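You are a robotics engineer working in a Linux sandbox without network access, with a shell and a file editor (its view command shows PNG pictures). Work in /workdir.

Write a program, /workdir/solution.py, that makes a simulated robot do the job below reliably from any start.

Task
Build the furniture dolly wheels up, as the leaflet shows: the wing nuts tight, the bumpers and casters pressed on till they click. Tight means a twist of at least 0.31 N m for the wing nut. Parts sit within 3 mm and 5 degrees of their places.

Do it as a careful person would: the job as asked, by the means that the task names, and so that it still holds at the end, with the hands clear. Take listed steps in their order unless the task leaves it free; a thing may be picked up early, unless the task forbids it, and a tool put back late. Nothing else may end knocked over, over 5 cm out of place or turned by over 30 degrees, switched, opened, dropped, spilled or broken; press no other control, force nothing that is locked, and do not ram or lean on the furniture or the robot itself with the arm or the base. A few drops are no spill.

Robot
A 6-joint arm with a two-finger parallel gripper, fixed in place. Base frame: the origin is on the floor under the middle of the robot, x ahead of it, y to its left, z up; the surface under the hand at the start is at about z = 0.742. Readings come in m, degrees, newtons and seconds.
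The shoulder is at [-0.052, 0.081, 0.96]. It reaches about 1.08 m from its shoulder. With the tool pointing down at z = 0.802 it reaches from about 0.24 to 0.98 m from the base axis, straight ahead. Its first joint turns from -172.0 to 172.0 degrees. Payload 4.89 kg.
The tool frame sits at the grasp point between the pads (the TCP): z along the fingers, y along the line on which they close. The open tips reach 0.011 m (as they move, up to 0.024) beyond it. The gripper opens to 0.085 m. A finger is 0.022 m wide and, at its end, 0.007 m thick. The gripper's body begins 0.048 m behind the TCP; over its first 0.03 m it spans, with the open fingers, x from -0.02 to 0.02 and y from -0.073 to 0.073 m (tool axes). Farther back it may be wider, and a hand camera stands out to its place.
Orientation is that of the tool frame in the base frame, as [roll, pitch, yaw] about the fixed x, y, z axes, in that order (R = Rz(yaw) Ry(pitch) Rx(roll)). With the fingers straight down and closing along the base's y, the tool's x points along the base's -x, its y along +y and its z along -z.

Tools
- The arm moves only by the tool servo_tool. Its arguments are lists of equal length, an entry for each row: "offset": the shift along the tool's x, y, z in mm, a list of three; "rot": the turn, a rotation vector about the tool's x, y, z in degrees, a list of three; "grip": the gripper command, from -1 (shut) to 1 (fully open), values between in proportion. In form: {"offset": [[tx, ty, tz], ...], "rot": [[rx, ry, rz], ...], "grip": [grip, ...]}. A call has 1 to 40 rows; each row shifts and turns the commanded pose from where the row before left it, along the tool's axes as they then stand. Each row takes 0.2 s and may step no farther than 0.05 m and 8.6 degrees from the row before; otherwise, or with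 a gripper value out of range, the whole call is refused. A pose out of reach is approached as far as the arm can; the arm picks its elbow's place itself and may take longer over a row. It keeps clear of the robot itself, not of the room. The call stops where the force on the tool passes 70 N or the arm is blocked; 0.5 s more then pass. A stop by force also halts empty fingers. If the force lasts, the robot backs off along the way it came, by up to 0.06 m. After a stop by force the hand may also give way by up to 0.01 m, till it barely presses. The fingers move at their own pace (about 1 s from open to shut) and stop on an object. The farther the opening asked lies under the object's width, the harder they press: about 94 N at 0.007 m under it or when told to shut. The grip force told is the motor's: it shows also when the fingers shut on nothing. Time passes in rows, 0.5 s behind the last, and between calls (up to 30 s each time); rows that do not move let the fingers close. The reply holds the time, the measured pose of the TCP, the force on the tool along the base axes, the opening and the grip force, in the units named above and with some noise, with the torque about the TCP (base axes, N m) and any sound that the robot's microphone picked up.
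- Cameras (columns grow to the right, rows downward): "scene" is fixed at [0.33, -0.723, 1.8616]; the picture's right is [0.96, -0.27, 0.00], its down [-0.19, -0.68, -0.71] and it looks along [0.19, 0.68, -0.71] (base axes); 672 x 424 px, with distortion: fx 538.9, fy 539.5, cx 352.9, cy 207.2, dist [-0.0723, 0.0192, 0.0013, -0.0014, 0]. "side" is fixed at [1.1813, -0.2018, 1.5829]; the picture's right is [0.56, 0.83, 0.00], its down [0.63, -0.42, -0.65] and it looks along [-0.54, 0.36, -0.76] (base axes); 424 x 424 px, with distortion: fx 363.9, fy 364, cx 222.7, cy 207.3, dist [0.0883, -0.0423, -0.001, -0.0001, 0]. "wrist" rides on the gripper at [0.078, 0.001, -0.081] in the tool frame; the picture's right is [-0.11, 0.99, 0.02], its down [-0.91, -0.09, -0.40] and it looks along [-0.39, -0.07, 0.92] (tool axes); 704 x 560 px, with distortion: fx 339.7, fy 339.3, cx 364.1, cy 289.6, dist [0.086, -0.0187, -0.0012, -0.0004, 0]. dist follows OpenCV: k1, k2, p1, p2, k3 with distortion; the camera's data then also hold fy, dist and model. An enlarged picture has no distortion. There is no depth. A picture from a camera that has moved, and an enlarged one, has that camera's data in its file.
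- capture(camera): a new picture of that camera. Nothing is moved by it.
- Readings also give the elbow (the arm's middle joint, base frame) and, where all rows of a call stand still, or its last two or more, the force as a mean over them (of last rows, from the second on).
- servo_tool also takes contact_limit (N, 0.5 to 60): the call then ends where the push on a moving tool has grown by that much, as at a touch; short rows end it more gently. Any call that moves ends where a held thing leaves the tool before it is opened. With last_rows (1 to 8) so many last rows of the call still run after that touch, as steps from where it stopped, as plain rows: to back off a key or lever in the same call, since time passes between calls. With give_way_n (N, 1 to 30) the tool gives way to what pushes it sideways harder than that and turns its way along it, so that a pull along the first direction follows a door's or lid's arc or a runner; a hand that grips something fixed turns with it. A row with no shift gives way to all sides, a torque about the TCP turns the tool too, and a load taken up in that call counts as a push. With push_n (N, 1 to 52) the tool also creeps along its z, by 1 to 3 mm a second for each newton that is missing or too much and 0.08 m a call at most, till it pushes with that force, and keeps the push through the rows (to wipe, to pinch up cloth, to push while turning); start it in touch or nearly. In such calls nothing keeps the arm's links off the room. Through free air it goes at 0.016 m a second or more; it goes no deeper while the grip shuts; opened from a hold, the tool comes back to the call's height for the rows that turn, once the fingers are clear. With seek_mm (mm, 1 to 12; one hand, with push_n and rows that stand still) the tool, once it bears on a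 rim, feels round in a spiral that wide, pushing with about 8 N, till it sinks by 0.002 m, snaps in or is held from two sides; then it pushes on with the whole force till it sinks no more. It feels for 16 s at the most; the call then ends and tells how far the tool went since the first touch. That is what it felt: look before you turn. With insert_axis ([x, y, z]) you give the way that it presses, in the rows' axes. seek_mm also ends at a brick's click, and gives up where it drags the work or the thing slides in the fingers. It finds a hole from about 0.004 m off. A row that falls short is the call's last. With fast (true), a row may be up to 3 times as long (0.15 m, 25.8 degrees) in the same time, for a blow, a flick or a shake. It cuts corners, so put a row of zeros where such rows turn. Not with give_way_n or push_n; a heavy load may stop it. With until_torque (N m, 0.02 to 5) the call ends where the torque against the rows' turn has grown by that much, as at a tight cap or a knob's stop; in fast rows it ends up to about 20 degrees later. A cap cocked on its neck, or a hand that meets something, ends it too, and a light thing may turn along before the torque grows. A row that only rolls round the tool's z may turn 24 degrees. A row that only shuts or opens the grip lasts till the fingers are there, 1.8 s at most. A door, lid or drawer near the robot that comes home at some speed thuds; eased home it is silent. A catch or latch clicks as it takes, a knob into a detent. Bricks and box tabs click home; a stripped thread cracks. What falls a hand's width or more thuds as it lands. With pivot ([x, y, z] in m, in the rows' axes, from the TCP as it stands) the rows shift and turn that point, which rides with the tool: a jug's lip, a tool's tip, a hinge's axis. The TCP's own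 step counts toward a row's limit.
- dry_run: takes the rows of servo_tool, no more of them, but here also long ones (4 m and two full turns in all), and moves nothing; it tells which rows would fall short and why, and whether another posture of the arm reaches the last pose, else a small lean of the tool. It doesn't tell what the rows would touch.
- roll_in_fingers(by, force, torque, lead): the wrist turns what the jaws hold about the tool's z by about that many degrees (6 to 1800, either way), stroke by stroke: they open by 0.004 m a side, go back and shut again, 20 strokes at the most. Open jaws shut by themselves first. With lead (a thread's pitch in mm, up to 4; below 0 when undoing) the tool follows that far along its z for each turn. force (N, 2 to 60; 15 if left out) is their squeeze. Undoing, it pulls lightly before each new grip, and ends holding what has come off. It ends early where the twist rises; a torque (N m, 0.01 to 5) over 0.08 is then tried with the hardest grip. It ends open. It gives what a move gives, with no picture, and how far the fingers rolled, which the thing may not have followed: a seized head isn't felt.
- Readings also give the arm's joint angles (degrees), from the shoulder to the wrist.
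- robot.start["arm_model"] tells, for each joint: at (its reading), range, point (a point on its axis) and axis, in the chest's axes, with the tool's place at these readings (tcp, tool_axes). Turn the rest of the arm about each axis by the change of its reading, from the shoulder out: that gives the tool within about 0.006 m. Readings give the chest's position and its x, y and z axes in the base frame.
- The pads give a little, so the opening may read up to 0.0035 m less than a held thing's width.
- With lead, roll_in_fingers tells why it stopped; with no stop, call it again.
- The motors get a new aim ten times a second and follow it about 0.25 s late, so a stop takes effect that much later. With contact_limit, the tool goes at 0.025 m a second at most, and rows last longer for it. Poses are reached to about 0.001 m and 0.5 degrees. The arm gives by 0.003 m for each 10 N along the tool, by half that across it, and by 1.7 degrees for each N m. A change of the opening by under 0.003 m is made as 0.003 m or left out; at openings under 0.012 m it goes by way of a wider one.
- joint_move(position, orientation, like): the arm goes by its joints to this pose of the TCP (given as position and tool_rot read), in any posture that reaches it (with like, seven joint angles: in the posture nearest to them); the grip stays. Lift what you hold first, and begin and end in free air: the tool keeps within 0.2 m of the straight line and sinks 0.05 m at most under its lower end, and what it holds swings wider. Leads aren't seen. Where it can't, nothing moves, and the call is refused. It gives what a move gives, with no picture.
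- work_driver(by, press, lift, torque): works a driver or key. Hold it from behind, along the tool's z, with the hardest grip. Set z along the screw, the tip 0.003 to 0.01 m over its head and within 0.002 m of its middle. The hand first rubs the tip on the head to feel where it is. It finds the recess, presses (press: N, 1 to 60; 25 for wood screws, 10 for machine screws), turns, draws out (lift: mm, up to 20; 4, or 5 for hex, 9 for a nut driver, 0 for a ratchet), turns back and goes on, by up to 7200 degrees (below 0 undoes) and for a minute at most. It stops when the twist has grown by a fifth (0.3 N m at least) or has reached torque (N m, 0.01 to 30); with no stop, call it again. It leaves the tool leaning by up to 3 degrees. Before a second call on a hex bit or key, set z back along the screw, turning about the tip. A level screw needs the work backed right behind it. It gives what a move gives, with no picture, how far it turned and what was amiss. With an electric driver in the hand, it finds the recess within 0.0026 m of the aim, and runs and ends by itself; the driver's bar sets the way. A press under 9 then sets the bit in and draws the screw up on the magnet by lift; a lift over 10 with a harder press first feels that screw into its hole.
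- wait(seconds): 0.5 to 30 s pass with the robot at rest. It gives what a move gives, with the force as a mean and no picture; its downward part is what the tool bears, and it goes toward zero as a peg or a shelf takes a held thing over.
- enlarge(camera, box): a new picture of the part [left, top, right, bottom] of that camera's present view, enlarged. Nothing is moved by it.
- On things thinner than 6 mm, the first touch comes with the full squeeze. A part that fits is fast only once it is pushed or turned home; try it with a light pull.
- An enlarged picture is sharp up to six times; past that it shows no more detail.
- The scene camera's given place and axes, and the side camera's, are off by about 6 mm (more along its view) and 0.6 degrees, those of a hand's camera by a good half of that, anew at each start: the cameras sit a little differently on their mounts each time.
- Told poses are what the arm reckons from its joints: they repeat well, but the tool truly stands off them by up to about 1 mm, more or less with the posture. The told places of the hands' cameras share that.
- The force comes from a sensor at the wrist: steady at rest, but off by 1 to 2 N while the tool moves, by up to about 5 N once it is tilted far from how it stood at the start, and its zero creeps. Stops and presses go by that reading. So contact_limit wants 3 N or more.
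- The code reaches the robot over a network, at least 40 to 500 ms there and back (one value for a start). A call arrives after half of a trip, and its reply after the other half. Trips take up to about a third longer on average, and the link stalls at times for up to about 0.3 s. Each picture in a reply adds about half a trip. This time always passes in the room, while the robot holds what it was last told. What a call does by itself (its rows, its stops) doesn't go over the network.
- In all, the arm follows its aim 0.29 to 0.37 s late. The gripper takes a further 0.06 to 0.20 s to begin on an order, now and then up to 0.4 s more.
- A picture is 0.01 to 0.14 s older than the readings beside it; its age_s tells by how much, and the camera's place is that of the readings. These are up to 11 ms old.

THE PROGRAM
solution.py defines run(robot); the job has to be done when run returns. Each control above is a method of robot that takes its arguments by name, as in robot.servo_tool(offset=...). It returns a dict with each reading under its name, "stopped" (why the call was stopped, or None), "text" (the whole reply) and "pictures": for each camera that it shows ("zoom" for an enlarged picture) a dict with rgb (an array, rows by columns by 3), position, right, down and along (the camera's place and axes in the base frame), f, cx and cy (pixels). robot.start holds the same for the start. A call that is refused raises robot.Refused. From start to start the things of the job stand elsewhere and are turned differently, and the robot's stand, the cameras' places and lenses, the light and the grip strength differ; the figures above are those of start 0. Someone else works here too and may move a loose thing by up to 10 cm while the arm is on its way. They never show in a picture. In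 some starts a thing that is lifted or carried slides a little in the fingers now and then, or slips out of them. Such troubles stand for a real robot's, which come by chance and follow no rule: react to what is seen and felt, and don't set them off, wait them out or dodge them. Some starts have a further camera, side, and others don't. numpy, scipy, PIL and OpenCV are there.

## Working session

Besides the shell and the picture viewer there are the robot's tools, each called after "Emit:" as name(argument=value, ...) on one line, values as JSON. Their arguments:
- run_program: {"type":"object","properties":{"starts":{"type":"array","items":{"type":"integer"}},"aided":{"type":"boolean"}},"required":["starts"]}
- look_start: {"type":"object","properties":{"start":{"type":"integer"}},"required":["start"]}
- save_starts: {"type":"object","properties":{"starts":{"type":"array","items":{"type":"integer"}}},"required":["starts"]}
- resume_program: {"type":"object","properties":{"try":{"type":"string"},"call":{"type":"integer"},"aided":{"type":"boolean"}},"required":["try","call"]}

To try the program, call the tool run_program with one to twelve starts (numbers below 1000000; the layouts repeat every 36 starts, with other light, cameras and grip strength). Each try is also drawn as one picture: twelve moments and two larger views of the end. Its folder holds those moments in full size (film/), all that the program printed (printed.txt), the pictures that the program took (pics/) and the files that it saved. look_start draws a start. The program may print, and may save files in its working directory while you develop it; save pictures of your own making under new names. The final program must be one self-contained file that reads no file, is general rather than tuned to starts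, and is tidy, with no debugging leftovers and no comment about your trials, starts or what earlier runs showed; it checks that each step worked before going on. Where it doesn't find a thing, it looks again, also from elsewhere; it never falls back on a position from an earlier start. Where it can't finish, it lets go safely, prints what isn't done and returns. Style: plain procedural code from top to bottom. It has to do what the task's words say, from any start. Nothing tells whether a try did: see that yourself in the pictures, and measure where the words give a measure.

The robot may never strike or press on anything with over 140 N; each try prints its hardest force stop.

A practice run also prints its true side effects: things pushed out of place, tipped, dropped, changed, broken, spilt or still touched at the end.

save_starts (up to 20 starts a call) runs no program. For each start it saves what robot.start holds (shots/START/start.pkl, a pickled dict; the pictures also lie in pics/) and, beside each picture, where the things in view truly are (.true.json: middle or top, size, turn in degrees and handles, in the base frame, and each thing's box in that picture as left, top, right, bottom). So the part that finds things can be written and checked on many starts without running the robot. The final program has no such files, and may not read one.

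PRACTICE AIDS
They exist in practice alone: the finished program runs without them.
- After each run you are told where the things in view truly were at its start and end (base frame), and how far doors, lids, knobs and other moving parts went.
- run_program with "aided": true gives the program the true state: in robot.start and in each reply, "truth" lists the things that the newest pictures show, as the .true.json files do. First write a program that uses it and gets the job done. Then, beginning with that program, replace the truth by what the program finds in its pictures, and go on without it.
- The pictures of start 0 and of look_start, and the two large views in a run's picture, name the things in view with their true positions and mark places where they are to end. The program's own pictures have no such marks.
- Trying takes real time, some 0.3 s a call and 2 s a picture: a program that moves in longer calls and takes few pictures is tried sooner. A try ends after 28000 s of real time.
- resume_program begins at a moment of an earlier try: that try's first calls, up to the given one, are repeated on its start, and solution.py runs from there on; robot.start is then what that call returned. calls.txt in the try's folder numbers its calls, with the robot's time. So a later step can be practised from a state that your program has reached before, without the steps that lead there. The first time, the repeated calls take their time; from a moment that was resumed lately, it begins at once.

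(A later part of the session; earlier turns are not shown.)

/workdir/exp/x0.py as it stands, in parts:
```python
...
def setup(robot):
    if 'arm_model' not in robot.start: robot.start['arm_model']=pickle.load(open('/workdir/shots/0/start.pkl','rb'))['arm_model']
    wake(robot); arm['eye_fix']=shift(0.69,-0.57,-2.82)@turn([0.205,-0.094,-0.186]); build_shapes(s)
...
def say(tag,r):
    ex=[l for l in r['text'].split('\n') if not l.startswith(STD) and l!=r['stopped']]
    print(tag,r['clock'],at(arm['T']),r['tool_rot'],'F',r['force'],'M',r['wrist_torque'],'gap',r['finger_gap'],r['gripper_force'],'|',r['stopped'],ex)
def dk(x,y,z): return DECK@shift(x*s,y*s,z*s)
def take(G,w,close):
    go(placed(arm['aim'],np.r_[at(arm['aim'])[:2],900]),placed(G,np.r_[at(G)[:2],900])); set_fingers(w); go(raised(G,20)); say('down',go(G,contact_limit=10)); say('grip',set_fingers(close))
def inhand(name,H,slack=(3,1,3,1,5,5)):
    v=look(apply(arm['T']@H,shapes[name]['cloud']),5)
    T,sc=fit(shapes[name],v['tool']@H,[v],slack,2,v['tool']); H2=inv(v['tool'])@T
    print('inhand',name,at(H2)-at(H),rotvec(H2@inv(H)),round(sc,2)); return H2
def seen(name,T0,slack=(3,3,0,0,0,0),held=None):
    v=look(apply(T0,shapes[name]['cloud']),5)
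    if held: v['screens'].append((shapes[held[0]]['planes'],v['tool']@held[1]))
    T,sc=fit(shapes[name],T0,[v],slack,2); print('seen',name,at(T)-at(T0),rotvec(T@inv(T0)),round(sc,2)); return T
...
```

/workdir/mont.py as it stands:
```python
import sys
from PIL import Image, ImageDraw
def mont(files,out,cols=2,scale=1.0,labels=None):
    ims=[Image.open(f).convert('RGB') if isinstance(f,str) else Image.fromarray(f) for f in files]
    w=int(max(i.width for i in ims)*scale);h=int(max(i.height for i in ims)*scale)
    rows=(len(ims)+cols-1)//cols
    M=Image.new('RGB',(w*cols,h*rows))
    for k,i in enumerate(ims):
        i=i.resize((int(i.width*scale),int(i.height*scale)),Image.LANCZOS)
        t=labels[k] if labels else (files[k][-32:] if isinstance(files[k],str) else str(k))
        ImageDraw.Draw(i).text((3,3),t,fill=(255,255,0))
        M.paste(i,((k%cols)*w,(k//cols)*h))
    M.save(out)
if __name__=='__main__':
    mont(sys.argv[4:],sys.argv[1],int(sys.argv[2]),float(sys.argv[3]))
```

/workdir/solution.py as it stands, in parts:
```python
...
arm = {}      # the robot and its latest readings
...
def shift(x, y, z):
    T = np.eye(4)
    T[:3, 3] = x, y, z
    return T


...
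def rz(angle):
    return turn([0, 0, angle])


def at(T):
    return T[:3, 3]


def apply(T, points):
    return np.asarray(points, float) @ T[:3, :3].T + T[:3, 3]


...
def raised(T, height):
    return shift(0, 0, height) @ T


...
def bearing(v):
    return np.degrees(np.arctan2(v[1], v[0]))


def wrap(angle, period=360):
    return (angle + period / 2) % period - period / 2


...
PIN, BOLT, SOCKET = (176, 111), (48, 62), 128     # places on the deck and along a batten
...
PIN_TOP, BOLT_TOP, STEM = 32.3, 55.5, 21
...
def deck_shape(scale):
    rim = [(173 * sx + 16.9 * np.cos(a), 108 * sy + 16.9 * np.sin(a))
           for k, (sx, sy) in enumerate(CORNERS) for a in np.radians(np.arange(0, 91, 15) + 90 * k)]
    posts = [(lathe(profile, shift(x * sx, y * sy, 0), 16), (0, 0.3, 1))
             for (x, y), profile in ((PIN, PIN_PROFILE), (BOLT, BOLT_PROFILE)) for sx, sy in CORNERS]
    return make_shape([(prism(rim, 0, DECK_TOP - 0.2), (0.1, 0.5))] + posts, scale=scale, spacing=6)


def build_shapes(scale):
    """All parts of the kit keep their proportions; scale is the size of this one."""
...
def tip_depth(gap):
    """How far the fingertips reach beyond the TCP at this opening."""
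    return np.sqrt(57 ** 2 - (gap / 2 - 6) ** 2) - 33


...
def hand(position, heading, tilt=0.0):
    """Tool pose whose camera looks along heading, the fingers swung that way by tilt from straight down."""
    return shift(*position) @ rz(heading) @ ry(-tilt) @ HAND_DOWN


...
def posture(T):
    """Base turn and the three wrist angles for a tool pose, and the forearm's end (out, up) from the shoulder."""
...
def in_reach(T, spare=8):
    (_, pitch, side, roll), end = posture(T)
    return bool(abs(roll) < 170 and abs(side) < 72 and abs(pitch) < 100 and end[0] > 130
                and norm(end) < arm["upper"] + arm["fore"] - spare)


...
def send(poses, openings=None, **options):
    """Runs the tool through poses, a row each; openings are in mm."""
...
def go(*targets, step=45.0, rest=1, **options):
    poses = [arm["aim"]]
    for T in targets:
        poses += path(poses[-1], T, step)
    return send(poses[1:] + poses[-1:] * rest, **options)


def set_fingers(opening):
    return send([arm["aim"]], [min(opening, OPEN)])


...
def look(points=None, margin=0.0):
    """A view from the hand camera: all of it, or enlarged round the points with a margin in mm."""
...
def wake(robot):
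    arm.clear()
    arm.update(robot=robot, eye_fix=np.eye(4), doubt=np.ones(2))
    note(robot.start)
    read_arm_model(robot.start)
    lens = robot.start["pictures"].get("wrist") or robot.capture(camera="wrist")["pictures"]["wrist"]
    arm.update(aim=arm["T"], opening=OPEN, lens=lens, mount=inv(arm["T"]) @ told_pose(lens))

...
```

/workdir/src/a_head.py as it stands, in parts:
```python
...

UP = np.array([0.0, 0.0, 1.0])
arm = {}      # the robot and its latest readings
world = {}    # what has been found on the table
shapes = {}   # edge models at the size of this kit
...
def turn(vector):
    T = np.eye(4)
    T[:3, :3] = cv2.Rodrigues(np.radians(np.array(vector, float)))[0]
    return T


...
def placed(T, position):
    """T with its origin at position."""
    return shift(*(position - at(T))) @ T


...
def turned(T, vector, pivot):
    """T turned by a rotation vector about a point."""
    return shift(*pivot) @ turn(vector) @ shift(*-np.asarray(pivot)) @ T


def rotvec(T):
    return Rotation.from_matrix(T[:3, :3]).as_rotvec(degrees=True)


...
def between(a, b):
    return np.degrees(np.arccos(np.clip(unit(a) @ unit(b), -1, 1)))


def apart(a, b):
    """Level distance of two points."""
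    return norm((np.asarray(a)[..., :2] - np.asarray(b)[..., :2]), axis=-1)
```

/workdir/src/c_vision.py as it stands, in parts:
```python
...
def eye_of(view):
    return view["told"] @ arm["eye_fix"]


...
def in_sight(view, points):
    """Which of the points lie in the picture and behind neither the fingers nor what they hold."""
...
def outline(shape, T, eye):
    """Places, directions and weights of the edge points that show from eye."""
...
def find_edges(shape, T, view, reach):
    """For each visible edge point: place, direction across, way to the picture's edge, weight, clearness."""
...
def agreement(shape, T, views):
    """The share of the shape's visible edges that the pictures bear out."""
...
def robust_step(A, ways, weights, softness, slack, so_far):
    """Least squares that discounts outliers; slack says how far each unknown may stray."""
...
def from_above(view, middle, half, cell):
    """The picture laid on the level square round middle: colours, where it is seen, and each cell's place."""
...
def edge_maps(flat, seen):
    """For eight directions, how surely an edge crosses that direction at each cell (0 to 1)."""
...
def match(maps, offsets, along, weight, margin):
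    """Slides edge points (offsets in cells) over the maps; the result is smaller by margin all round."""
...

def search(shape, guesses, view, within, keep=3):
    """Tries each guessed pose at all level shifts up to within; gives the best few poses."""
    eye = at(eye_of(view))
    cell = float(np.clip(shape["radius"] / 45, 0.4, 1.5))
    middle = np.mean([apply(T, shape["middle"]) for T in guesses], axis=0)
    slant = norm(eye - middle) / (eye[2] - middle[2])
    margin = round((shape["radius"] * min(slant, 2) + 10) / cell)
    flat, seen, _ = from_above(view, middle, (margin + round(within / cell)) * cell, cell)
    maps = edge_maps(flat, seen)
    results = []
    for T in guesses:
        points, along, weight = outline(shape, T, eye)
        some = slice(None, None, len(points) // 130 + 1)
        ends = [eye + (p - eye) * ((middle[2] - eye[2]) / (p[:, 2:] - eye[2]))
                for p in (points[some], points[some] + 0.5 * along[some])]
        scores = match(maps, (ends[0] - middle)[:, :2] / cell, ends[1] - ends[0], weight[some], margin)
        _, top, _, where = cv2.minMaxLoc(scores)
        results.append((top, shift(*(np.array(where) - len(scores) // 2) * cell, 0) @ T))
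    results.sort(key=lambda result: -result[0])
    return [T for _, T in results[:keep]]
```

```bash
cd /workdir && cat >> exp/x0.py <<'EOF'
def ext(P,half,cam='scene'):
    c=pickle.load(open('/workdir/shots/0/start.pkl','rb'))['pictures'][cam]; q=np.array([c['right'],c['down'],c['along']])@(np.array(P)/1000-c['position'])
    u=c['cx']+c['f']*q[0]/q[2]; v=c['cy']+c['f']*q[1]/q[2]; h=c['f']*half/1000/q[2]; H,W=c['rgb'].shape[:2]
    arm['robot'].enlarge(camera=cam,box=[int(max(0,u-h*W/H)),int(max(0,v-h)),int(min(W,u+h*W/H)),int(min(H,v+h))])
EOF
cat > exp/e8.py <<'EOF'
def run(robot):
    setup(robot); arm['opening']=44
    P=shift(431.22,179.27,758.96); P[:3,:3]=Rotation.from_euler('xyz',[94.3,-1.56,-37.73],degrees=True).as_matrix()
    psi=bearing(-P[:3,2]); W=apply(P,[0,0,-1.5])
    G=hand(W,psi,20)@shift(0,0,-tip_depth(33)+9)
    take(G,50,0); H=inv(arm['T'])@P; H=inhand('caster',H,(3,1,3,5,5,5)); say('lift',go(raised(G,100),rest=2)); H=inhand('caster',H,(3,1,3,5,5,5))
    S=dk(-128,-62,44)
    best=min((S@rz(a) for a in range(0,360,2)),key=lambda Q:abs(wrap(bearing(-(Q@inv(H))[:3,2])-105)))
    Q=best; G=Q@inv(H); print(posture(G),in_reach(G))
    go(hand(at(S)+[0,0,150],105,0))
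    say('over',go(raised(G,70),rest=2)); H=inhand('caster',H,(3,1,3,5,5,5)); Q=seen('socket',Q,held=('caster',H)); G=Q@inv(H); print('seat',at(G))
    say('near',go(raised(G,25))); ext(at(arm['T']),60); ext(at(arm['T']),100,'side')
    say('touch',go(raised(G,7),step=2,contact_limit=6)); ext(at(arm['T']),60); ext(at(arm['T']),250); ext(at(arm['T']),300,'side'); inhand('caster',H,(3,1,3,5,5,5))
    say('open',set_fingers(60)); ext(at(arm['T']),60); seen('caster head',Q,(3,3,3,3,3,10))
    A=arm['aim']@shift(0,0,-50); go(A,raised(A,80)); go(hand(at(S)+[0,0,120],105,0)); seen('caster head',Q,(3,3,3,3,3,10))
    go(hand([560,300,1000],30,25),rest=2); look(); look([[880,480,870]],200)
EOF
cat src/[a-d]_*.py exp/x0.py exp/e8.py > solution.py; python3 - <<'EOF'
import pickle,json,glob,numpy as np
st=pickle.load(open('/workdir/shots/0/start.pkl','rb'))
print(st['arm_model'])
print(json.load(open(glob.glob('/workdir/shots/0/pics/*scene.true.json')[0])))
EOF
```

```text
{'at': [54.25, 11.92, 0.0, 93.4, 105.33, 90.05, 54.21], 'range': [[-170.0, 170.0], [-95.0, 112.0], [0.0, 0.0], [2.0, 164.0], [-66.0, 273.0], [-170.0, 170.0], [-175.0, 175.0]], 'point': [[0.06, 0.0, 0.0], [-0.052, 0.0806, 0.0], [-0.052, 0.0806, 0.0], [0.1056, 0.0753, 0.4158], [0.3265, 0.3821, 0.3123], [0.2234, 0.4563, 0.3123], [0.2819, 0.5374, 0.2123]], 'axis': [[0.0, 0.0, 1.0], [-0.8115, 0.5843, 0.0], [0.0, 0.0, 0.0], [-0.8115, 0.5843, 0.0], [0.8115, -0.5843, 0.0], [-0.5843, -0.8115, -0.0001], [0.0007, -0.0004, -1.0]], 'slides': [False, False, False, False, False, False, False], 'tcp': [0.2821, 0.5374, 0.0702], 'tool_axes': [[-1.0, -0.0006, -0.0007], [-0.0006, 1.0, -0.0004], [0.0007, -0.0004, -1.0]]}
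{'time_s': 0.0, 'things': [{'name': 'caster batten', 'centre': [0.403, 0.501, 0.755], 'size': [0.311, 0.042, 0.027], 'yaw': 30.0, 'tilt': 0, 'foot_top_z': [0.742, 0.769], 'box': [219, 158, 308, 219]}, {'name': 'caster batten', 'centre': [0.353, 0.588, 0.755], 'size': [0.311, 0.042, 0.027], 'yaw': 35.0, 'tilt': 0, 'foot_top_z': [0.742, 0.769], 'box': [202, 143, 285, 205]}, {'name': 'washer', 'centre': [0.632, -0.079, 0.764], 'size': [0.031, 0.031, 0.002], 'yaw': -31.0, 'tilt': 0, 'foot_top_z': [0.763, 0.765], 'box': [394, 321, 407, 332]}, {'name': 'washer', 'centre': [0.695, -0.026, 0.764], 'size': [0.031, 0.031, 0.002], 'yaw': 135.0, 'tilt': 0, 'foot_top_z': [0.763, 0.765], 'box': [411, 297, 424, 309]}, {'name': 'washer', 'centre': [0.761, 0.028, 0.764], 'size': [0.031, 0.031, 0.002], 'yaw': 120.0, 'tilt': 0, 'foot_top_z': [0.763, 0.765], 'box': [428, 275, 440, 285]}, {'name': 'washer', 'centre': [0.822, 0.08, 0.764], 'size': [0.031, 0.031, 0.002], 'yaw': -45.0, 'tilt': 0, 'foot_top_z': [0.763, 0.765], 'box': [443, 255, 454, 265]}, {'name': 'corner bumper', 'centre': [0.243, 0.635, 0.75], 'size': [0.046, 0.043, 0.017], 'yaw': 12.0, 'tilt': 0, 'foot_top_z': [0.742, 0.758], 'box': [201, 164, 217, 177]}, {'name': 'wing nut', 'centre': [0.701, -0.192, 0.753], 'size': [0.044, 0.02, 0.023], 'yaw': 83.0, 'tilt': 0, 'foot_top_z': [0.742, 0.765], 'box': [440, 352, 449, 370]}, {'name': 'caster', 'centre': [0.583, -0.02, 0.781], 'size': [0.04, 0.033, 0.073], 'yaw': -50.0, 'tilt': 0, 'foot_top_z': [0.745, 0.818], 'box': [364, 302, 378, 315]}, {'name': 'corner bumper', 'centre': [0.379, 0.713, 0.75], 'size': [0.046, 0.043, 0.017], 'yaw': -139.0, 'tilt': 0, 'foot_top_z': [0.742, 0.758], 'box': [241, 142, 256, 154]}, {'name': 'wing nut', 'centre': [0.962, -0.05, 0.753], 'size': [0.044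, 0.02, 0.023], 'yaw': -158.0, 'tilt': 0, 'foot_top_z': [0.742, 0.765], 'box': [512, 282, 524, 294]}, {'name': 'caster', 'centre': [0.426, 0.166, 0.758], 'size': [0.04, 0.033, 0.073], 'yaw': -37.0, 'tilt': 94, 'foot_top_z': [0.739, 0.778], 'box': [286, 257, 301, 278]}, {'name': 'corner bumper', 'centre': [0.596, 0.783, 0.75], 'size': [0.046, 0.043, 0.017], 'yaw': 166.0, 'tilt': 0, 'foot_top_z': [0.742, 0.758], 'box': [301, 120, 314, 131]}, {'name': 'wing nut', 'centre': [0.856, -0.152, 0.753], 'size': [0.044, 0.02, 0.023], 'yaw': 111.0, 'tilt': 0, 'foot_top_z': [0.742, 0.765], 'box': [492, 324, 506, 338]}, {'name': 'caster', 'centre': [0.711, 0.086, 0.781], 'size': [0.04, 0.033, 0.073], 'yaw': -50.0, 'tilt': 0, 'foot_top_z': [0.745, 0.818], 'box': [400, 257, 414, 270]}, {'name': 'corner bumper', 'centre': [0.698, 0.479, 0.75], 'size': [0.046, 0.043, 0.017], 'yaw': 132.0, 'tilt': 0, 'foot_top_z': [0.742, 0.758], 'box': [354, 170, 368, 183]}]}
```

Emit:
resume_program(try="008_start0", call=126)

```text
start 0: the program ran to its end; ended at 304 s after 30 calls; force stops 0; side effects: none; picture: runs/011_start0/film.png
truly, at the start (base frame, m): caster batten middle [0.403, 0.501, 0.755], turned 30.0 degrees; caster batten middle [0.353, 0.588, 0.755], turned 35.0 degrees; washer middle [0.632, -0.079, 0.764], turned -31.0 degrees; washer middle [0.695, -0.026, 0.764], turned 135.0 degrees; washer middle [0.761, 0.028, 0.764], turned 120.0 degrees; washer middle [0.822, 0.08, 0.764], turned -45.0 degrees; corner bumper middle [0.243, 0.635, 0.75], turned 12.0 degrees; wing nut middle [0.701, -0.192, 0.753], turned 83.0 degrees; caster middle [0.583, -0.02, 0.781], turned -50.0 degrees; corner bumper middle [0.379, 0.713, 0.75], turned -139.0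 degrees; wing nut middle [0.962, -0.05, 0.753], turned -158.0 degrees; caster middle [0.426, 0.166, 0.758], turned -37.0 degrees; corner bumper middle [0.596, 0.783, 0.75], turned 166.0 degrees; wing nut middle [0.856, -0.152, 0.753], turned 111.0 degrees; caster middle [0.711, 0.086, 0.781], turned -50.0 degrees; corner bumper middle [0.698, 0.479, 0.75], turned 132.0 degrees
truly, at the end (base frame, m): caster batten middle [0.507, 0.261, 0.774], turned -56.0 degrees; caster batten middle [0.353, 0.588, 0.755], turned 35.0 degrees; washer middle [0.632, -0.079, 0.764], turned -31.0 degrees; washer middle [0.535, 0.221, 0.786], turned -95.0 degrees; washer middle [0.76, 0.028, 0.764], turned 120.0 degrees; washer middle [0.822, 0.08, 0.764], turned -45.0 degrees; corner bumper middle [0.363, 0.384, 0.769], turned 12.0 degrees; wing nut middle [0.535, 0.22, 0.799], turned -24.0 degrees; caster middle [0.584, 0.148, 0.803], turned -56.0 degrees; corner bumper middle [0.379, 0.713, 0.75], turned -139.0 degrees; wing nut middle [0.962, -0.05, 0.753], turned -158.0 degrees; caster middle [0.434, 0.374, 0.803], turned 55.0 degrees; corner bumper middle [0.596, 0.783, 0.75], turned 166.0 degrees; wing nut middle [0.856, -0.152, 0.753], turned 111.0 degrees; caster middle [0.711, 0.086, 0.781], turned -50.0 degrees; corner bumper middle [0.698, 0.479, 0.75], turned 132.0 degrees
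down 272.6 [428.9 177.1 772.1] [180.0, 20.1, -127.7] F [-0.9, -0.3, 1.1] M [0.0, -0.08, 0.0] gap 0.0499 0.4 | None []
grip 274.5 [429.  177.  772.4] [180.0, 20.1, -127.7] F [-0.6, -0.3, 1.7] M [0.0, -0.06, 0.01] gap 0.0326 93.4 | None []
inhand caster [-0.28  0.44  0.4 ] [-0.2   0.12 -0.41] 0.93
lift 276.9 [429.3 176.9 872.5] [180.0, 20.1, -127.7] F [-0.5, -0.6, -0.9] M [0.09, -0.06, 0.01] gap 0.0326 93.3 | None []
inhand caster [0.03 0.09 0.01] [-0.04  0.02 -0.08] 0.92
(array([ 51.68, -64.57, -50.24, -19.43]), array([627.93, -13.89])) True
over 283.8 [430.7 384.8 858.7] [-177.6, -74.2, -77.8] F [2.5, 2.1, -1.4] M [-0.14, 0.16, -0.35] gap 0.0326 94.1 | None []
inhand caster [-0.01 -0.06  0.05] [-0.01 -0.04  0.12] 0.98
seen socket [-1.2  -0.78  0.  ] [-0. -0.  0.] 1.0
seat [428.8  383.6  789.57]
near 286.1 [428.4 383.8 814.3] [-177.5, -74.2, -77.9] F [2.5, 2.2, -1.9] M [-0.22, 0.14, -0.36] gap 0.0326 93.9 | None []
touch 289.4 [429.2 383.8 802.6] [-177.8, -74.2, -77.6] F [2.9, 2.5, 0.3] M [-0.15, 0.19, -0.32] gap 0.0326 93.6 | stopped in row 8: the force on the tool changed by as much as was asked; the commanded pose now lies on the row's line, as far along as the tool got []
inhand caster [-0.02  0.02 -0.05] [ 0.05 -0.14 -0.04] 0.98
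open 292.9 [428.6 382.8 802.4] [-177.8, -74.2, -77.6] F [2.8, 2.8, -1.1] M [-0.25, 0.15, -0.36] gap 0.0605 0.4 | None []
seen caster head [-0.46 -0.04  1.5 ] [ 0.69 -0.38  4.8 ] 0.99
seen caster head [-0.93  1.31  0.39] [1.45 0.47 0.96] 0.33
```

```bash
cd /workdir && python3 mont.py v/m.png 4 0.5 runs/011_start0/pics/*zoom.png
```

```text
(no output)
```

View /workdir/v/m.png

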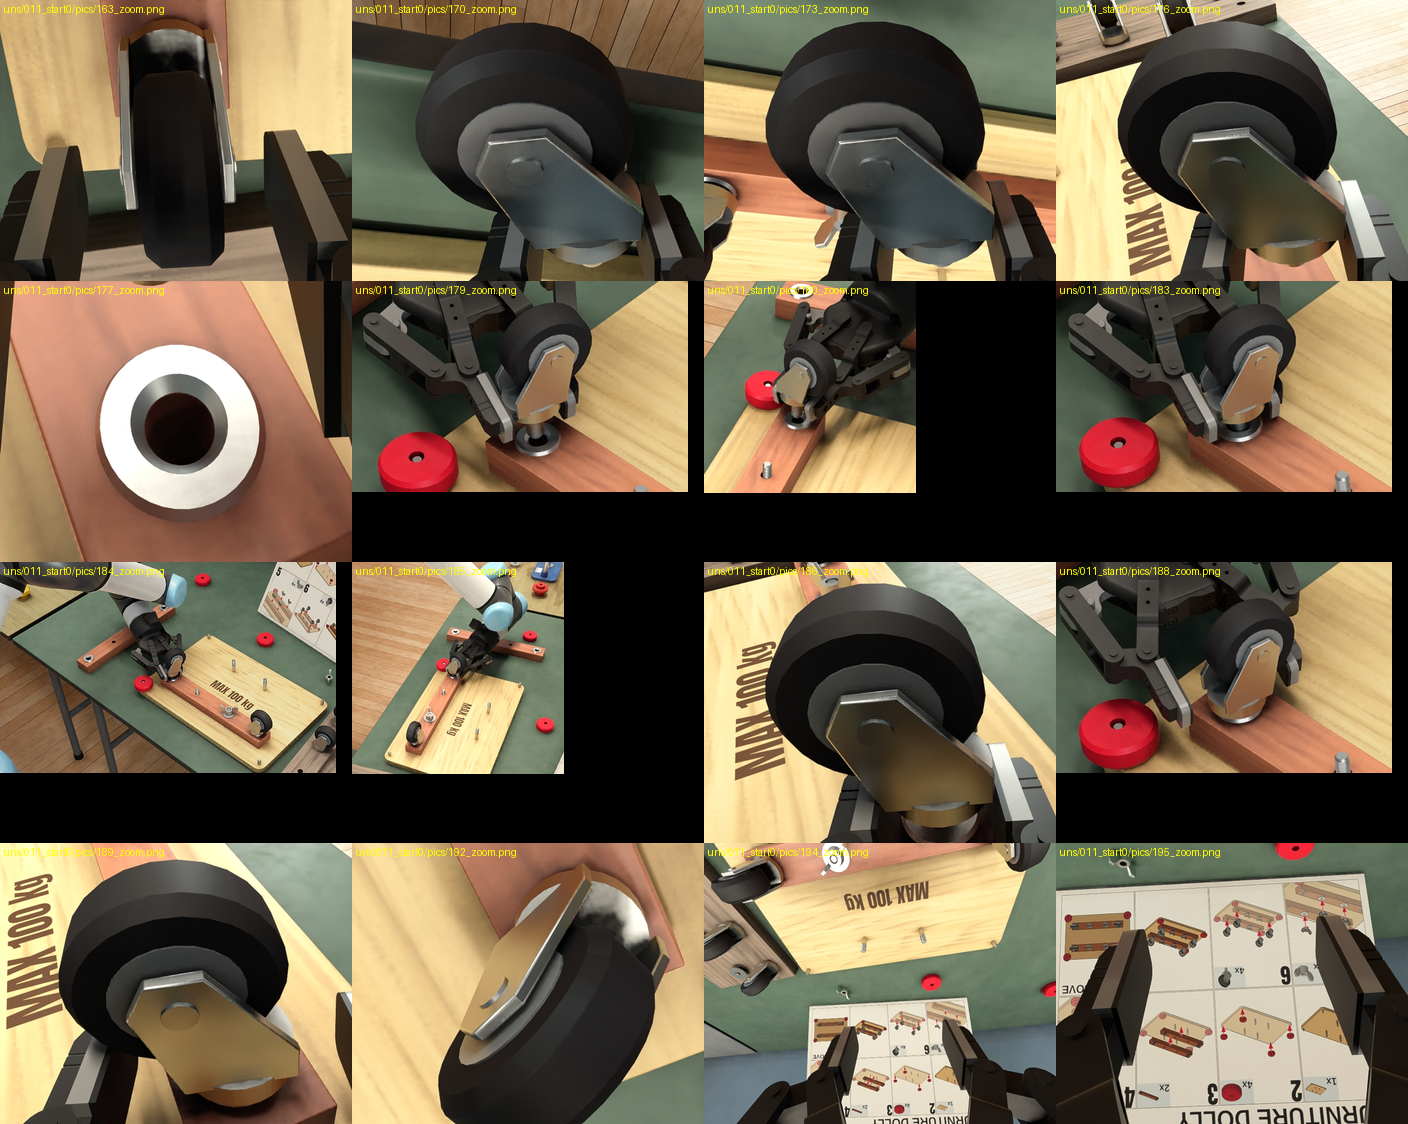

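```bash
cd /workdir && python3 - <<'EOF'
import pickle,json,glob,numpy as np
np.set_printoptions(precision=2,suppress=True,linewidth=200)
for n in range(20):
    st=pickle.load(open(f'shots/{n}/start.pkl','rb'))
    th={}
    for f in glob.glob(f'shots/{n}/pics/*.true.json'):
        for t in json.load(open(f))['things']: th[tuple(t['centre'])]=t
    P=np.array(list(th)); az=np.degrees(np.arctan2(P[:,1],P[:,0]-0.06))
    p=st['position']
    w=st['pictures']['wrist']
    print(n,np.array(p),st['tool_rot'],'az',round(np.degrees(np.arctan2(p[1],p[0]-.06))),'parts',az.min().round(),az.max().round(),len(th),sorted({(t['name'][-6:],t['tilt']) for t in th.values() if t['tilt']}),w['rgb'].shape,round(w['f']))
EOF
python3 mont.py v/m.png 5 0.4 $(for n in $(seq 0 19); do ls shots/$n/pics/*wrist.png; done)
```

```text
0 [0.28 0.54 1.03] [180.0, 0.0, -179.9] az 68 parts -17.0 74.0 16 [('caster', 94)] (560, 704, 3) 340
1 [0.29 0.45 1.02] [-180.0, 0.0, -179.9] az 63 parts -15.0 70.0 16 [('caster', 92)] (560, 704, 3) 355
2 [0.36 0.42 1.07] [-179.9, 0.0, 180.0] az 55 parts 3.0 82.0 16 [('caster', 92)] (560, 704, 3) 323
3 [0.31 0.32 1.09] [-180.0, 0.0, -180.0] az 51 parts 1.0 86.0 16 [('caster', 92), ('caster', 93)] (560, 704, 3) 318
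4 [0.58 0.18 1.08] [-180.0, 0.0, -180.0] az 19 parts -15.0 81.0 16 [('caster', 92), ('caster', 93)] (560, 704, 3) 346
5 [0.2  0.47 1.04] [180.0, 0.0, -180.0] az 74 parts -8.0 78.0 16 [('caster', 92)] (560, 704, 3) 301
6 [0.47 0.32 1.04] [-180.0, 0.0, 179.9] az 38 parts -38.0 60.0 16 [('caster', 93)] (560, 704, 3) 331
7 [0.52 0.21 1.02] [179.9, 0.0, -179.8] az 24 parts 18.0 106.0 16 [('caster', 92)] (560, 704, 3) 298
8 [0.55 0.09 1.01] [-180.0, 0.0, 180.0] az 10 parts -4.0 66.0 16 [('caster', 92)] (560, 704, 3) 352
9 [0.41 0.43 1.06] [179.9, 0.0, 180.0] az 51 parts -4.0 82.0 16 [('caster', 92)] (560, 704, 3) 293
10 [0.44 0.42 0.99] [180.0, 0.0, 180.0] az 48 parts -3.0 84.0 16 [('caster', 92)] (560, 704, 3) 315
11 [0.34 0.45 1.03] [-180.0, 0.1, -179.9] az 58 parts -0.0 86.0 16 [('caster', 92)] (560, 704, 3) 320
12 [0.41 0.47 1.  ] [-180.0, 0.0, 180.0] az 53 parts -6.0 87.0 16 [('caster', 93)] (560, 704, 3) 323
13 [0.48 0.28 1.08] [-180.0, 0.1, 180.0] az 34 parts -20.0 80.0 16 [('caster', 92)] (560, 704, 3) 324
14 [0.37 0.45 0.98] [-180.0, 0.0, -180.0] az 56 parts 12.0 93.0 16 [('caster', 37), ('caster', 92), ('caster', 93)] (560, 704, 3) 330
15 [ 0.43 -0.2   1.07] [-179.9, -0.1, 180.0] az -28 parts -47.0 54.0 16 [('caster', 92)] (560, 704, 3) 301
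16 [ 0.62 -0.06  1.04] [180.0, 0.1, -180.0] az -6 parts -18.0 78.0 16 [('caster', 93)] (560, 704, 3) 325
17 [ 0.56 -0.11  1.06] [-180.0, 0.0, -179.9] az -13 parts -1.0 85.0 16 [('caster', 92)] (560, 704, 3) 338
18 [0.35 0.29 1.06] [-180.0, 0.0, -180.0] az 45 parts -16.0 76.0 16 [('caster', 93)] (560, 704, 3) 323
19 [0.6  0.03 1.01] [-180.0, -0.1, 179.9] az 4 parts -8.0 71.0 16 [('caster', 92)] (560, 704, 3) 337
```

View /workdir/v/m.png

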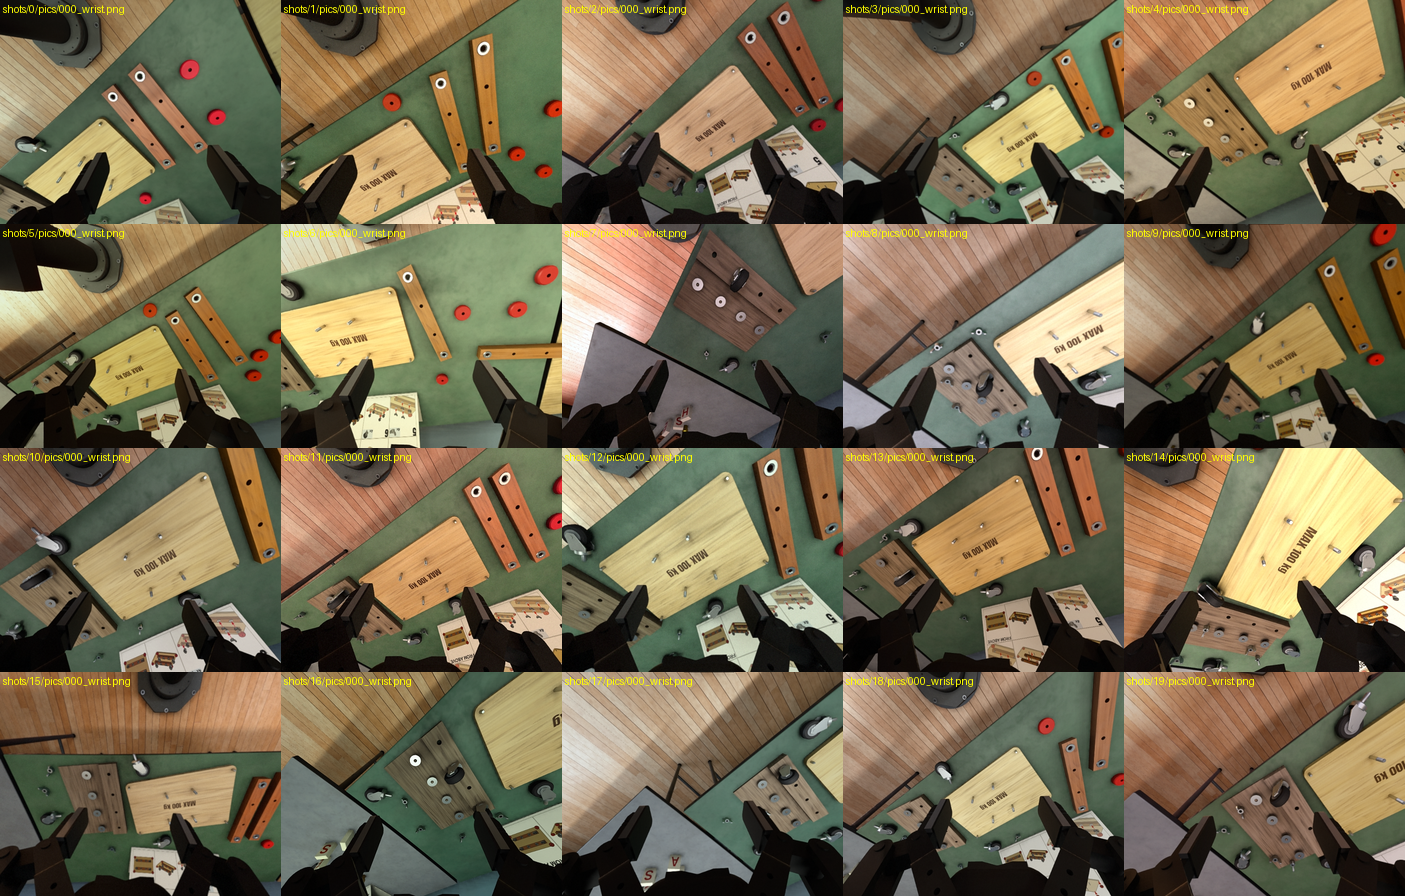

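```bash
cd /workdir && df -h . | tail -1 && python3 - <<'EOF'
s=open('src/c_vision.py').read()
i=s.index('def search(')
s=s[:i]+'''def search(shape, guesses, view, within, keep=3):
    """Tries each guessed pose at all level shifts up to within; gives the best few unlike poses."""
    eye = at(eye_of(view))
    cell = max(shape["radius"] / 45, 0.6)
    middle = np.mean([apply(T, shape["middle"]) for T in guesses], axis=0)
    slant = norm(eye - middle) / (eye[2] - middle[2])
    margin = round((shape["radius"] * min(slant + 0.1, 2) + 10) / cell)
    flat, seen, _ = from_above(view, middle, (margin + round(within / cell)) * cell, cell)
    maps = edge_maps(flat, seen)
    results = []
    for T in guesses:
        points, along, weight = outline(shape, T, eye)
        some = slice(None, None, len(points) // 130 + 1)
        ends = [eye + (p - eye) * ((middle[2] - eye[2]) / (p[:, 2:] - eye[2]))
                for p in (points[some], points[some] + 0.5 * along[some])]
        scores = match(maps, (ends[0] - middle)[:, :2] / cell, ends[1] - ends[0], weight[some], margin)
        for _ in range(keep):
            _, top, _, where = cv2.minMaxLoc(scores)
            results.append((top, shift(*(np.array(where) - len(scores) // 2) * cell, 0) @ T))
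            cv2.circle(scores, where, 6, 0.0, -1)
    results.sort(key=lambda result: -result[0])
    best = []
    for top, T in results:
        if len(best) < keep and top > 0.12 and not any(
                apart(at(T), at(B)) < 8 * cell and between(T[:3, 0], B[:3, 0]) < 25 and T[:3, 1] @ B[:3, 1] > 0
                for B in best):
            best.append(T)
    return best

'''
open('src/c_vision.py','w').write(s)
EOF
cat > src/e_deck.py <<'EOF'

# ---------------------------------------------------------------- finding the deck, truing the camera

def sized(scale):
    return np.diag([scale, scale, scale, 1.0])


def outward(point):
    """The bearing of a point from the arm's first joint."""
    return bearing(point - arm["base"])


def lookout(azimuth, radius=620.0, height=260.0):
    """A tool pose high over the table, from which the camera looks down on it."""
    return hand(apply(shift(*arm["base"]) @ rz(azimuth), [radius, 0, height]), azimuth)


def adjust(deck, views, reach, eye_slack):
    """Fits the deck's pose and size (both in the matrix deck) and the camera's seat on the hand to the views."""
    shape = shapes["plain deck"]
    slack = np.r_[30, 30, 8, 0.05, 0.05, 10, 0.05, np.full(3, 4 * eye_slack), np.full(3, 0.5 * eye_slack)]
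    so_far = np.r_[np.zeros(7), at(arm["eye_fix"]), rotvec(arm["eye_fix"])]
    for span in np.geomspace(reach, 1.0, 7):
        rows = []
        for view in views:
            points, across, ways, weight, clearness = find_edges(shape, deck, view, span)
            eye, spokes = eye_of(view), points - at(deck)
            rows.append(np.c_[across, np.radians(np.cross(spokes, across)), (spokes * across).sum(1),
                              -across @ eye[:3, :3], -np.radians(np.cross(points - at(eye), across)) @ eye[:3, :3],
                              ways, weight * clearness])
        rows = np.vstack(rows)
        step = robust_step(rows[:, :13], rows[:, 13], rows[:, 14], 0.5 * span, slack, so_far)
        so_far += step
        deck = shift(*step[:3]) @ turned(deck, step[3:6], at(deck)) @ sized(1 + step[6])
        arm["eye_fix"] = arm["eye_fix"] @ shift(*step[7:10]) @ turn(step[10:])
    return deck, agreement(shape, deck, views)


def spot_deck(view, level):
    """The deck, of any size, in a wide view of a table at about this level; or None."""
    eye = eye_of(view)
    below = np.r_[at(eye)[:2] + 0.5 * eye[:2, 2] * (at(eye)[2] - level), level]
    guesses = [shift(*below) @ rz(yaw) @ sized(scale) for yaw in range(0, 180, 3) for scale in (0.93, 0.97, 1.02, 1.07)]
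    fits = [adjust(T, [view], 14, 1e-4) for T in search(shapes["plain deck"], guesses, view, 350, 4)]
    deck, score = max(fits, key=lambda result: result[1], default=(None, 0))
    print("deck", [round(result[1], 2) for result in fits])
    whole = deck is not None and in_sight(view, apply(deck, shapes["plain deck"]["cloud"])).mean() > 0.85
    return deck if whole and score > 0.6 else None


def find_deck():
    """Sweeps the camera round the robot till it has the deck; then looks at it from many sides."""
    shapes["plain deck"] = deck_shape(1.0)
    first = outward(at(arm["T"]))
    go(placed(arm["aim"], np.r_[at(arm["aim"])[:2], at(lookout(0))[2]]), rest=0)
    for azimuth in sorted(range(-120, 121, 30), key=lambda a: abs(a - first)):
        go(lookout(azimuth, 540), rest=2)
        views = [look()]
        deck = spot_deck(views[0], TABLE_ABOUT)
        if deck is not None:
            break
    else:
        return False
    if deck[:3, 1] @ (at(deck) - arm["base"]) < 0:
        deck = deck @ rz(180)
    away = bearing(deck[:3, 1])
    rounds = (((-90, 30, 200), (90, 30, 200)), ((140, 0, 50), (50, 0, 50), (-40, 0, 50), (-130, 0, 50)),
              ((-90, -35, 50), (-90, 30, 50)))
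    for stations, reach in zip(rounds, (10, 6, 3)):
        bolt = apply(deck, [-BOLT[0], -BOLT[1], BOLT_TOP])
        for heading, tilt, distance in stations:
            go(hand(bolt, away + heading, tilt) @ shift(0, 0, -distance), rest=2)
            views += [look(apply(deck, shapes["plain deck"]["cloud"]), 15), look(bolt, 25)]
        deck, score = adjust(deck, views, reach, 1.0)
        print(at(deck), bearing(deck[:3, 0]), norm(deck[:3, 0]), at(arm["eye_fix"]), rotvec(arm["eye_fix"]), score)
    world.update(scale=norm(deck[:3, 0]), level=at(deck)[2], deck=shift(*at(deck)) @ rz(bearing(deck[:3, 0])), views=views)
    build_shapes(world["scale"])
    return score > 0.6

EOF
sed -i 's/^UP = np.array(\[0.0, 0.0, 1.0\])/UP = np.array([0.0, 0.0, 1.0])\nTABLE_ABOUT = 742.0   # the height that the task names; the true one is measured/' src/a_head.py
cat > exp/e9.py <<'EOF'
def big():
    L=arm['lens']; W,H=704,560; out=np.zeros((H*4,W*4,3),np.uint8); f=4*L['f']; c=np.array([L['cx'],L['cy']])*4-0.5
    for j in range(4):
        for i in range(4):
            p=arm['robot'].enlarge(camera='wrist',box=[max(0,i*176-8),max(0,j*140-7),min(W,i*176+184),min(H,j*140+147)])['pictures']['zoom']
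            k=f/p['f']; M=np.array([[k,0,c[0]-k*(p['cx']-.5)],[0,k,c[1]-k*(p['cy']-.5)]])
            cv2.warpAffine(np.ascontiguousarray(p['rgb']),M,(W*4,H*4),out,cv2.INTER_CUBIC,cv2.BORDER_TRANSPARENT)
    return dict(jpg=cv2.imencode('.jpg',out,[1,96])[1],f=f,centre=c)
def run(robot):
    wake(robot); print(find_deck())
    D=world['deck']; sc=world['scale']
    G=hand(apply(D,[0,0,18*sc+tip_depth(0)]),outward(at(D))); go(raised(G,90)); set_fingers(0); go(raised(G,6)); go(raised(G,-6),step=1,contact_limit=4); r=send([raised(arm['aim'],-1.5)]*4)
    print('touch',at(arm['T'])[2]-at(G)[2],r['force']); touch=at(arm['T'])[2]; go(raised(G,90)); set_fingers(85); go(raised(G,400))
    V=[]
    for a in (-33,0,33):
        go(lookout(outward(at(D))+a),rest=2); V.append(dict(wide=look(),big=big(),T=arm['T']))
    for v in world['views']: v['blurs']={}
    pickle.dump(dict(world=world,V=V,touch=touch,arm={k:v for k,v in arm.items() if k!='robot'}),open('data.pkl','wb'))
EOF
cat src/[a-e]_*.py exp/x0.py exp/e9.py > solution.py
```

```text
/dev/vda        252G  1.7G   80G   2% /
```

Emit:
run_program(starts=[0,1,7,14])

```text
start 0: the program ran to its end; ended at 97 s after 89 calls; force stops 0; side effects: none; picture: runs/012_start0/film.png
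truly, at the start (base frame, m): caster batten middle [0.403, 0.501, 0.755], turned 30.0 degrees; caster batten middle [0.353, 0.588, 0.755], turned 35.0 degrees; washer middle [0.632, -0.079, 0.764], turned -31.0 degrees; washer middle [0.695, -0.026, 0.764], turned 135.0 degrees; washer middle [0.761, 0.028, 0.764], turned 120.0 degrees; washer middle [0.822, 0.08, 0.764], turned -45.0 degrees; corner bumper middle [0.243, 0.635, 0.75], turned 12.0 degrees; wing nut middle [0.701, -0.192, 0.753], turned 83.0 degrees; caster middle [0.583, -0.02, 0.781], turned -50.0 degrees; corner bumper middle [0.379, 0.713, 0.75], turned -139.0 degrees; wing nut middle [0.962, -0.05, 0.753], turned -158.0 degrees; caster middle [0.426, 0.166, 0.758], turned -37.0 degrees; corner bumper middle [0.596, 0.783, 0.75], turned 166.0 degrees; wing nut middle [0.856, -0.152, 0.753], turned 111.0 degrees; caster middle [0.711, 0.086, 0.781], turned -50.0 degrees; corner bumper middle [0.698, 0.479, 0.75], turned 132.0 degrees
truly, at the end (base frame, m): caster batten middle [0.403, 0.501, 0.755], turned 30.0 degrees; caster batten middle [0.353, 0.588, 0.755], turned 35.0 degrees; washer middle [0.632, -0.079, 0.764], turned -31.0 degrees; washer middle [0.695, -0.026, 0.764], turned 135.0 degrees; washer middle [0.761, 0.028, 0.764], turned 120.0 degrees; washer middle [0.822, 0.08, 0.764], turned -45.0 degrees; corner bumper middle [0.243, 0.635, 0.75], turned 12.0 degrees; wing nut middle [0.701, -0.192, 0.753], turned 83.0 degrees; caster middle [0.583, -0.02, 0.781], turned -50.0 degrees; corner bumper middle [0.379, 0.713, 0.75], turned -139.0 degrees; wing nut middle [0.962, -0.05, 0.753], turned -158.0 degrees; caster middle [0.426, 0.166, 0.758], turned -37.0 degrees; corner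 bumper middle [0.596, 0.783, 0.75], turned 166.0 degrees; wing nut middle [0.856, -0.152, 0.753], turned 111.0 degrees; caster middle [0.711, 0.086, 0.781], turned -50.0 degrees; corner bumper middle [0.698, 0.479, 0.75], turned 132.0 degrees
deck [np.float64(0.87), np.float64(0.28), np.float64(0.23), np.float64(0.32)]
[560.84 297.18 744.38] -55.94164866180583 1.0391980556360796 [ 0.59  2.62 -6.89] [ 0.25 -0.05 -0.21] 0.8799262363367713
[560.75 297.7  741.42] -55.63681124318383 1.0377632668700791 [-0.25 -0.28 -4.47] [ 0.18  0.13 -0.46] 0.9041777992566798
[560.78 297.6  741.36] -55.68879509265378 1.037707669641243 [-0.22 -0.42 -4.39] [ 0.17  0.11 -0.43] 0.9101279315581965
True
touch 0.5785887701434831 [-1.1, 0.0, 3.4]

start 1: the program ran to its end; ended at 122 s after 93 calls; force stops 0; side effects: none; picture: runs/012_start1/film.png
truly, at the start (base frame, m): caster batten middle [0.406, 0.547, 0.76], turned 17.0 degrees; caster batten middle [0.341, 0.628, 0.76], turned 15.0 degrees; washer middle [0.622, -0.048, 0.768], turned 107.0 degrees; washer middle [0.695, -0.008, 0.768], turned -59.0 degrees; washer middle [0.765, 0.031, 0.768], turned -71.0 degrees; washer middle [0.836, 0.067, 0.768], turned -73.0 degrees; corner bumper middle [0.328, 0.391, 0.755], turned -149.0 degrees; wing nut middle [0.901, -0.067, 0.758], turned -55.0 degrees; caster middle [0.586, 0.018, 0.785], turned -62.0 degrees; corner bumper middle [0.576, 0.846, 0.755], turned -175.0 degrees; wing nut middle [0.996, 0.088, 0.758], turned -73.0 degrees; caster middle [0.658, 0.057, 0.785], turned -62.0 degrees; corner bumper middle [0.503, 0.743, 0.755], turned -90.0 degrees; wing nut middle [0.719, -0.172, 0.758], turned 89.0 degrees; caster middle [0.501, 0.087, 0.762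], turned 20.0 degrees; corner bumper middle [0.361, 0.808, 0.755], turned -106.0 degrees
truly, at the end (base frame, m): caster batten middle [0.406, 0.547, 0.76], turned 17.0 degrees; caster batten middle [0.341, 0.628, 0.76], turned 15.0 degrees; washer middle [0.622, -0.048, 0.768], turned 107.0 degrees; washer middle [0.695, -0.008, 0.768], turned -59.0 degrees; washer middle [0.765, 0.031, 0.768], turned -71.0 degrees; washer middle [0.836, 0.067, 0.768], turned -73.0 degrees; corner bumper middle [0.328, 0.391, 0.755], turned -149.0 degrees; wing nut middle [0.901, -0.067, 0.758], turned -55.0 degrees; caster middle [0.586, 0.018, 0.785], turned -62.0 degrees; corner bumper middle [0.576, 0.846, 0.755], turned -175.0 degrees; wing nut middle [0.996, 0.088, 0.758], turned -73.0 degrees; caster middle [0.658, 0.057, 0.785], turned -62.0 degrees; corner bumper middle [0.503, 0.743, 0.755], turned -90.0 degrees; wing nut middle [0.719, -0.172, 0.758], turned 89.0 degrees; caster middle [0.501, 0.087, 0.762], turned 20.0 degrees; corner bumper middle [0.361, 0.808, 0.755], turned -106.0 degrees
deck [np.float64(0.83), np.float64(0.31), np.float64(0.26), np.float64(0.3)]
deck [np.float64(0.32), np.float64(0.25), np.float64(0.28), np.float64(0.28)]
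deck [np.float64(0.79), np.float64(0.32), np.float64(0.25), np.float64(0.29)]
[572.21 324.07 747.22] -59.67725265370167 1.0166709140556514 [ 4.89 -0.12  3.43] [ 0.34 -0.22  0.14] 0.8349222985059346
[572.3  323.83 746.86] -59.75729834688121 1.0160557354005002 [ 4.91 -0.57  3.93] [ 0.32 -0.26  0.22] 0.875058919234632
[572.31 323.9  746.57] -59.68104764124544 1.0157826613705088 [ 4.74 -0.84  4.19] [ 0.31 -0.22  0.15] 0.8877064518155393
True
touch 0.36468031680556123 [0.0, -0.5, 2.9]

start 7: the program ran to its end; ended at 85 s after 93 calls; force stops 0; side effects: none; picture: runs/012_start7/film.png
truly, at the start (base frame, m): caster batten middle [0.07, 0.645, 0.749], turned 57.0 degrees; caster batten middle [-0.025, 0.692, 0.749], turned 52.0 degrees; washer middle [0.462, 0.178, 0.757], turned -53.0 degrees; washer middle [0.505, 0.239, 0.757], turned -47.0 degrees; washer middle [0.548, 0.299, 0.757], turned 141.0 degrees; washer middle [0.591, 0.359, 0.757], turned -41.0 degrees; corner bumper middle [-0.126, 0.665, 0.745], turned -60.0 degrees; wing nut middle [0.732, 0.371, 0.748], turned -174.0 degrees; caster middle [0.213, 0.347, 0.752], turned 145.0 degrees; corner bumper middle [-0.124, 0.766, 0.745], turned 126.0 degrees; wing nut middle [0.684, 0.198, 0.748], turned 1.0 degrees; caster middle [0.45, 0.278, 0.773], turned -35.0 degrees; corner bumper middle [-0.017, 0.889, 0.745], turned 22.0 degrees; wing nut middle [0.62, 0.559, 0.748], turned -4.0 degrees; caster middle [0.741, 0.274, 0.752], turned -159.0 degrees; corner bumper middle [0.09, 0.92, 0.745], turned 158.0 degrees
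truly, at the end (base frame, m): caster batten middle [0.07, 0.645, 0.749], turned 57.0 degrees; caster batten middle [-0.025, 0.692, 0.749], turned 52.0 degrees; washer middle [0.462, 0.178, 0.757], turned -53.0 degrees; washer middle [0.505, 0.239, 0.757], turned -47.0 degrees; washer middle [0.548, 0.299, 0.757], turned 141.0 degrees; washer middle [0.591, 0.359, 0.757], turned -41.0 degrees; corner bumper middle [-0.126, 0.665, 0.745], turned -60.0 degrees; wing nut middle [0.732, 0.371, 0.748], turned -174.0 degrees; caster middle [0.213, 0.347, 0.752], turned 145.0 degrees; corner bumper middle [-0.124, 0.766, 0.745], turned 126.0 degrees; wing nut middle [0.684, 0.198, 0.748], turned 1.0 degrees; caster middle [0.45, 0.278, 0.773], turned -35.0 degrees; corner bumper middle [-0.017, 0.889, 0.745], turned 22.0 degrees; wing nut middle [0.62, 0.559, 0.748], turned -4.0 degrees; caster middle [0.741, 0.274, 0.752], turned -159.0 degrees; corner bumper middle [0.09, 0.92, 0.745], turned 158.0 degrees
deck [np.float64(0.86), np.float64(0.32), np.float64(0.33), np.float64(0.38)]
deck [np.float64(0.32), np.float64(0.32), np.float64(0.3), np.float64(0.22)]
deck [np.float64(0.78), np.float64(0.38), np.float64(0.34), np.float64(0.31)]
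[302.11 521.68 735.55] -50.51913161584438 0.9256409637170289 [-0.48  0.09  2.06] [-0.02 -0.75  0.68] 0.8325238079404348
[302.08 521.83 737.15] -50.2753277534769 0.9227639763780902 [-1.83  1.51  2.35] [ 0.03 -0.49  0.6 ] 0.8564351909453835
[302.18 521.84 737.22] -50.24461325001742 0.9232077648641813 [-2.01  1.5   2.25] [ 0.01 -0.45  0.59] 0.8602778157608346
True
touch 0.28002909821805133 [-0.8, -0.9, 5.3]

start 14: the program ran to its end; ended at 68 s after 89 calls; force stops 0; side effects: none; picture: runs/012_start14/film.png
truly, at the start (base frame, m): caster batten middle [0.208, 0.743, 0.757], turned 52.0 degrees; caster batten middle [0.094, 0.729, 0.757], turned 52.0 degrees; washer middle [0.643, 0.251, 0.765], turned -34.0 degrees; washer middle [0.686, 0.323, 0.765], turned 133.0 degrees; washer middle [0.729, 0.398, 0.765], turned -40.0 degrees; washer middle [0.774, 0.471, 0.765], turned -11.0 degrees; corner bumper middle [0.203, 0.48, 0.751], turned 115.0 degrees; wing nut middle [0.809, 0.155, 0.755], turned -98.0 degrees; caster middle [0.504, 0.328, 0.773], turned 25.0 degrees; corner bumper middle [0.06, 0.931, 0.751], turned 133.0 degrees; wing nut middle [0.664, 0.287, 0.763], turned 144.0 degrees; caster middle [0.876, 0.285, 0.76], turned -31.0 degrees; corner bumper middle [0.212, 0.963, 0.751], turned -59.0 degrees; wing nut middle [0.865, 0.44, 0.763], turned 18.0 degrees; caster middle [0.476, 0.75, 0.76], turned -92.0 degrees; corner bumper middle [0.017, 0.814, 0.751], turned 165.0 degrees
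truly, at the end (base frame, m): caster batten middle [0.208, 0.743, 0.757], turned 52.0 degrees; caster batten middle [0.094, 0.729, 0.757], turned 52.0 degrees; washer middle [0.643, 0.251, 0.765], turned -34.0 degrees; washer middle [0.686, 0.323, 0.765], turned 133.0 degrees; washer middle [0.729, 0.398, 0.765], turned -40.0 degrees; washer middle [0.774, 0.471, 0.765], turned -11.0 degrees; corner bumper middle [0.203, 0.48, 0.751], turned 115.0 degrees; wing nut middle [0.809, 0.155, 0.755], turned -98.0 degrees; caster middle [0.504, 0.328, 0.773], turned 25.0 degrees; corner bumper middle [0.06, 0.931, 0.751], turned 133.0 degrees; wing nut middle [0.664, 0.287, 0.763], turned 144.0 degrees; caster middle [0.876, 0.285, 0.76], turned -31.0 degrees; corner bumper middle [0.212, 0.963, 0.751], turned -59.0 degrees; wing nut middle [0.865, 0.44, 0.763], turned 18.0 degrees; caster middle [0.476, 0.75, 0.76], turned -92.0 degrees; corner bumper middle [0.017, 0.814, 0.751], turned 165.0 degrees
deck [np.float64(0.78), np.float64(0.32), np.float64(0.38), np.float64(0.37)]
[421.87 561.56 741.77] -32.30007091364896 1.0767867509209466 [ 0.36 -0.07  6.6 ] [0.01 0.02 0.11] 0.8299963309368574
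[421.77 561.39 742.22] -32.29502606715277 1.0754055150639845 [0.19 0.41 6.91] [0.05 0.03 0.13] 0.8727649989372545
[421.76 561.38 742.24] -32.285028952667574 1.0750788694782552 [0.19 0.31 6.96] [0.05 0.04 0.11] 0.8761703282171569
True
touch 0.7285306049238898 [-0.8, -0.5, 5.4]
```

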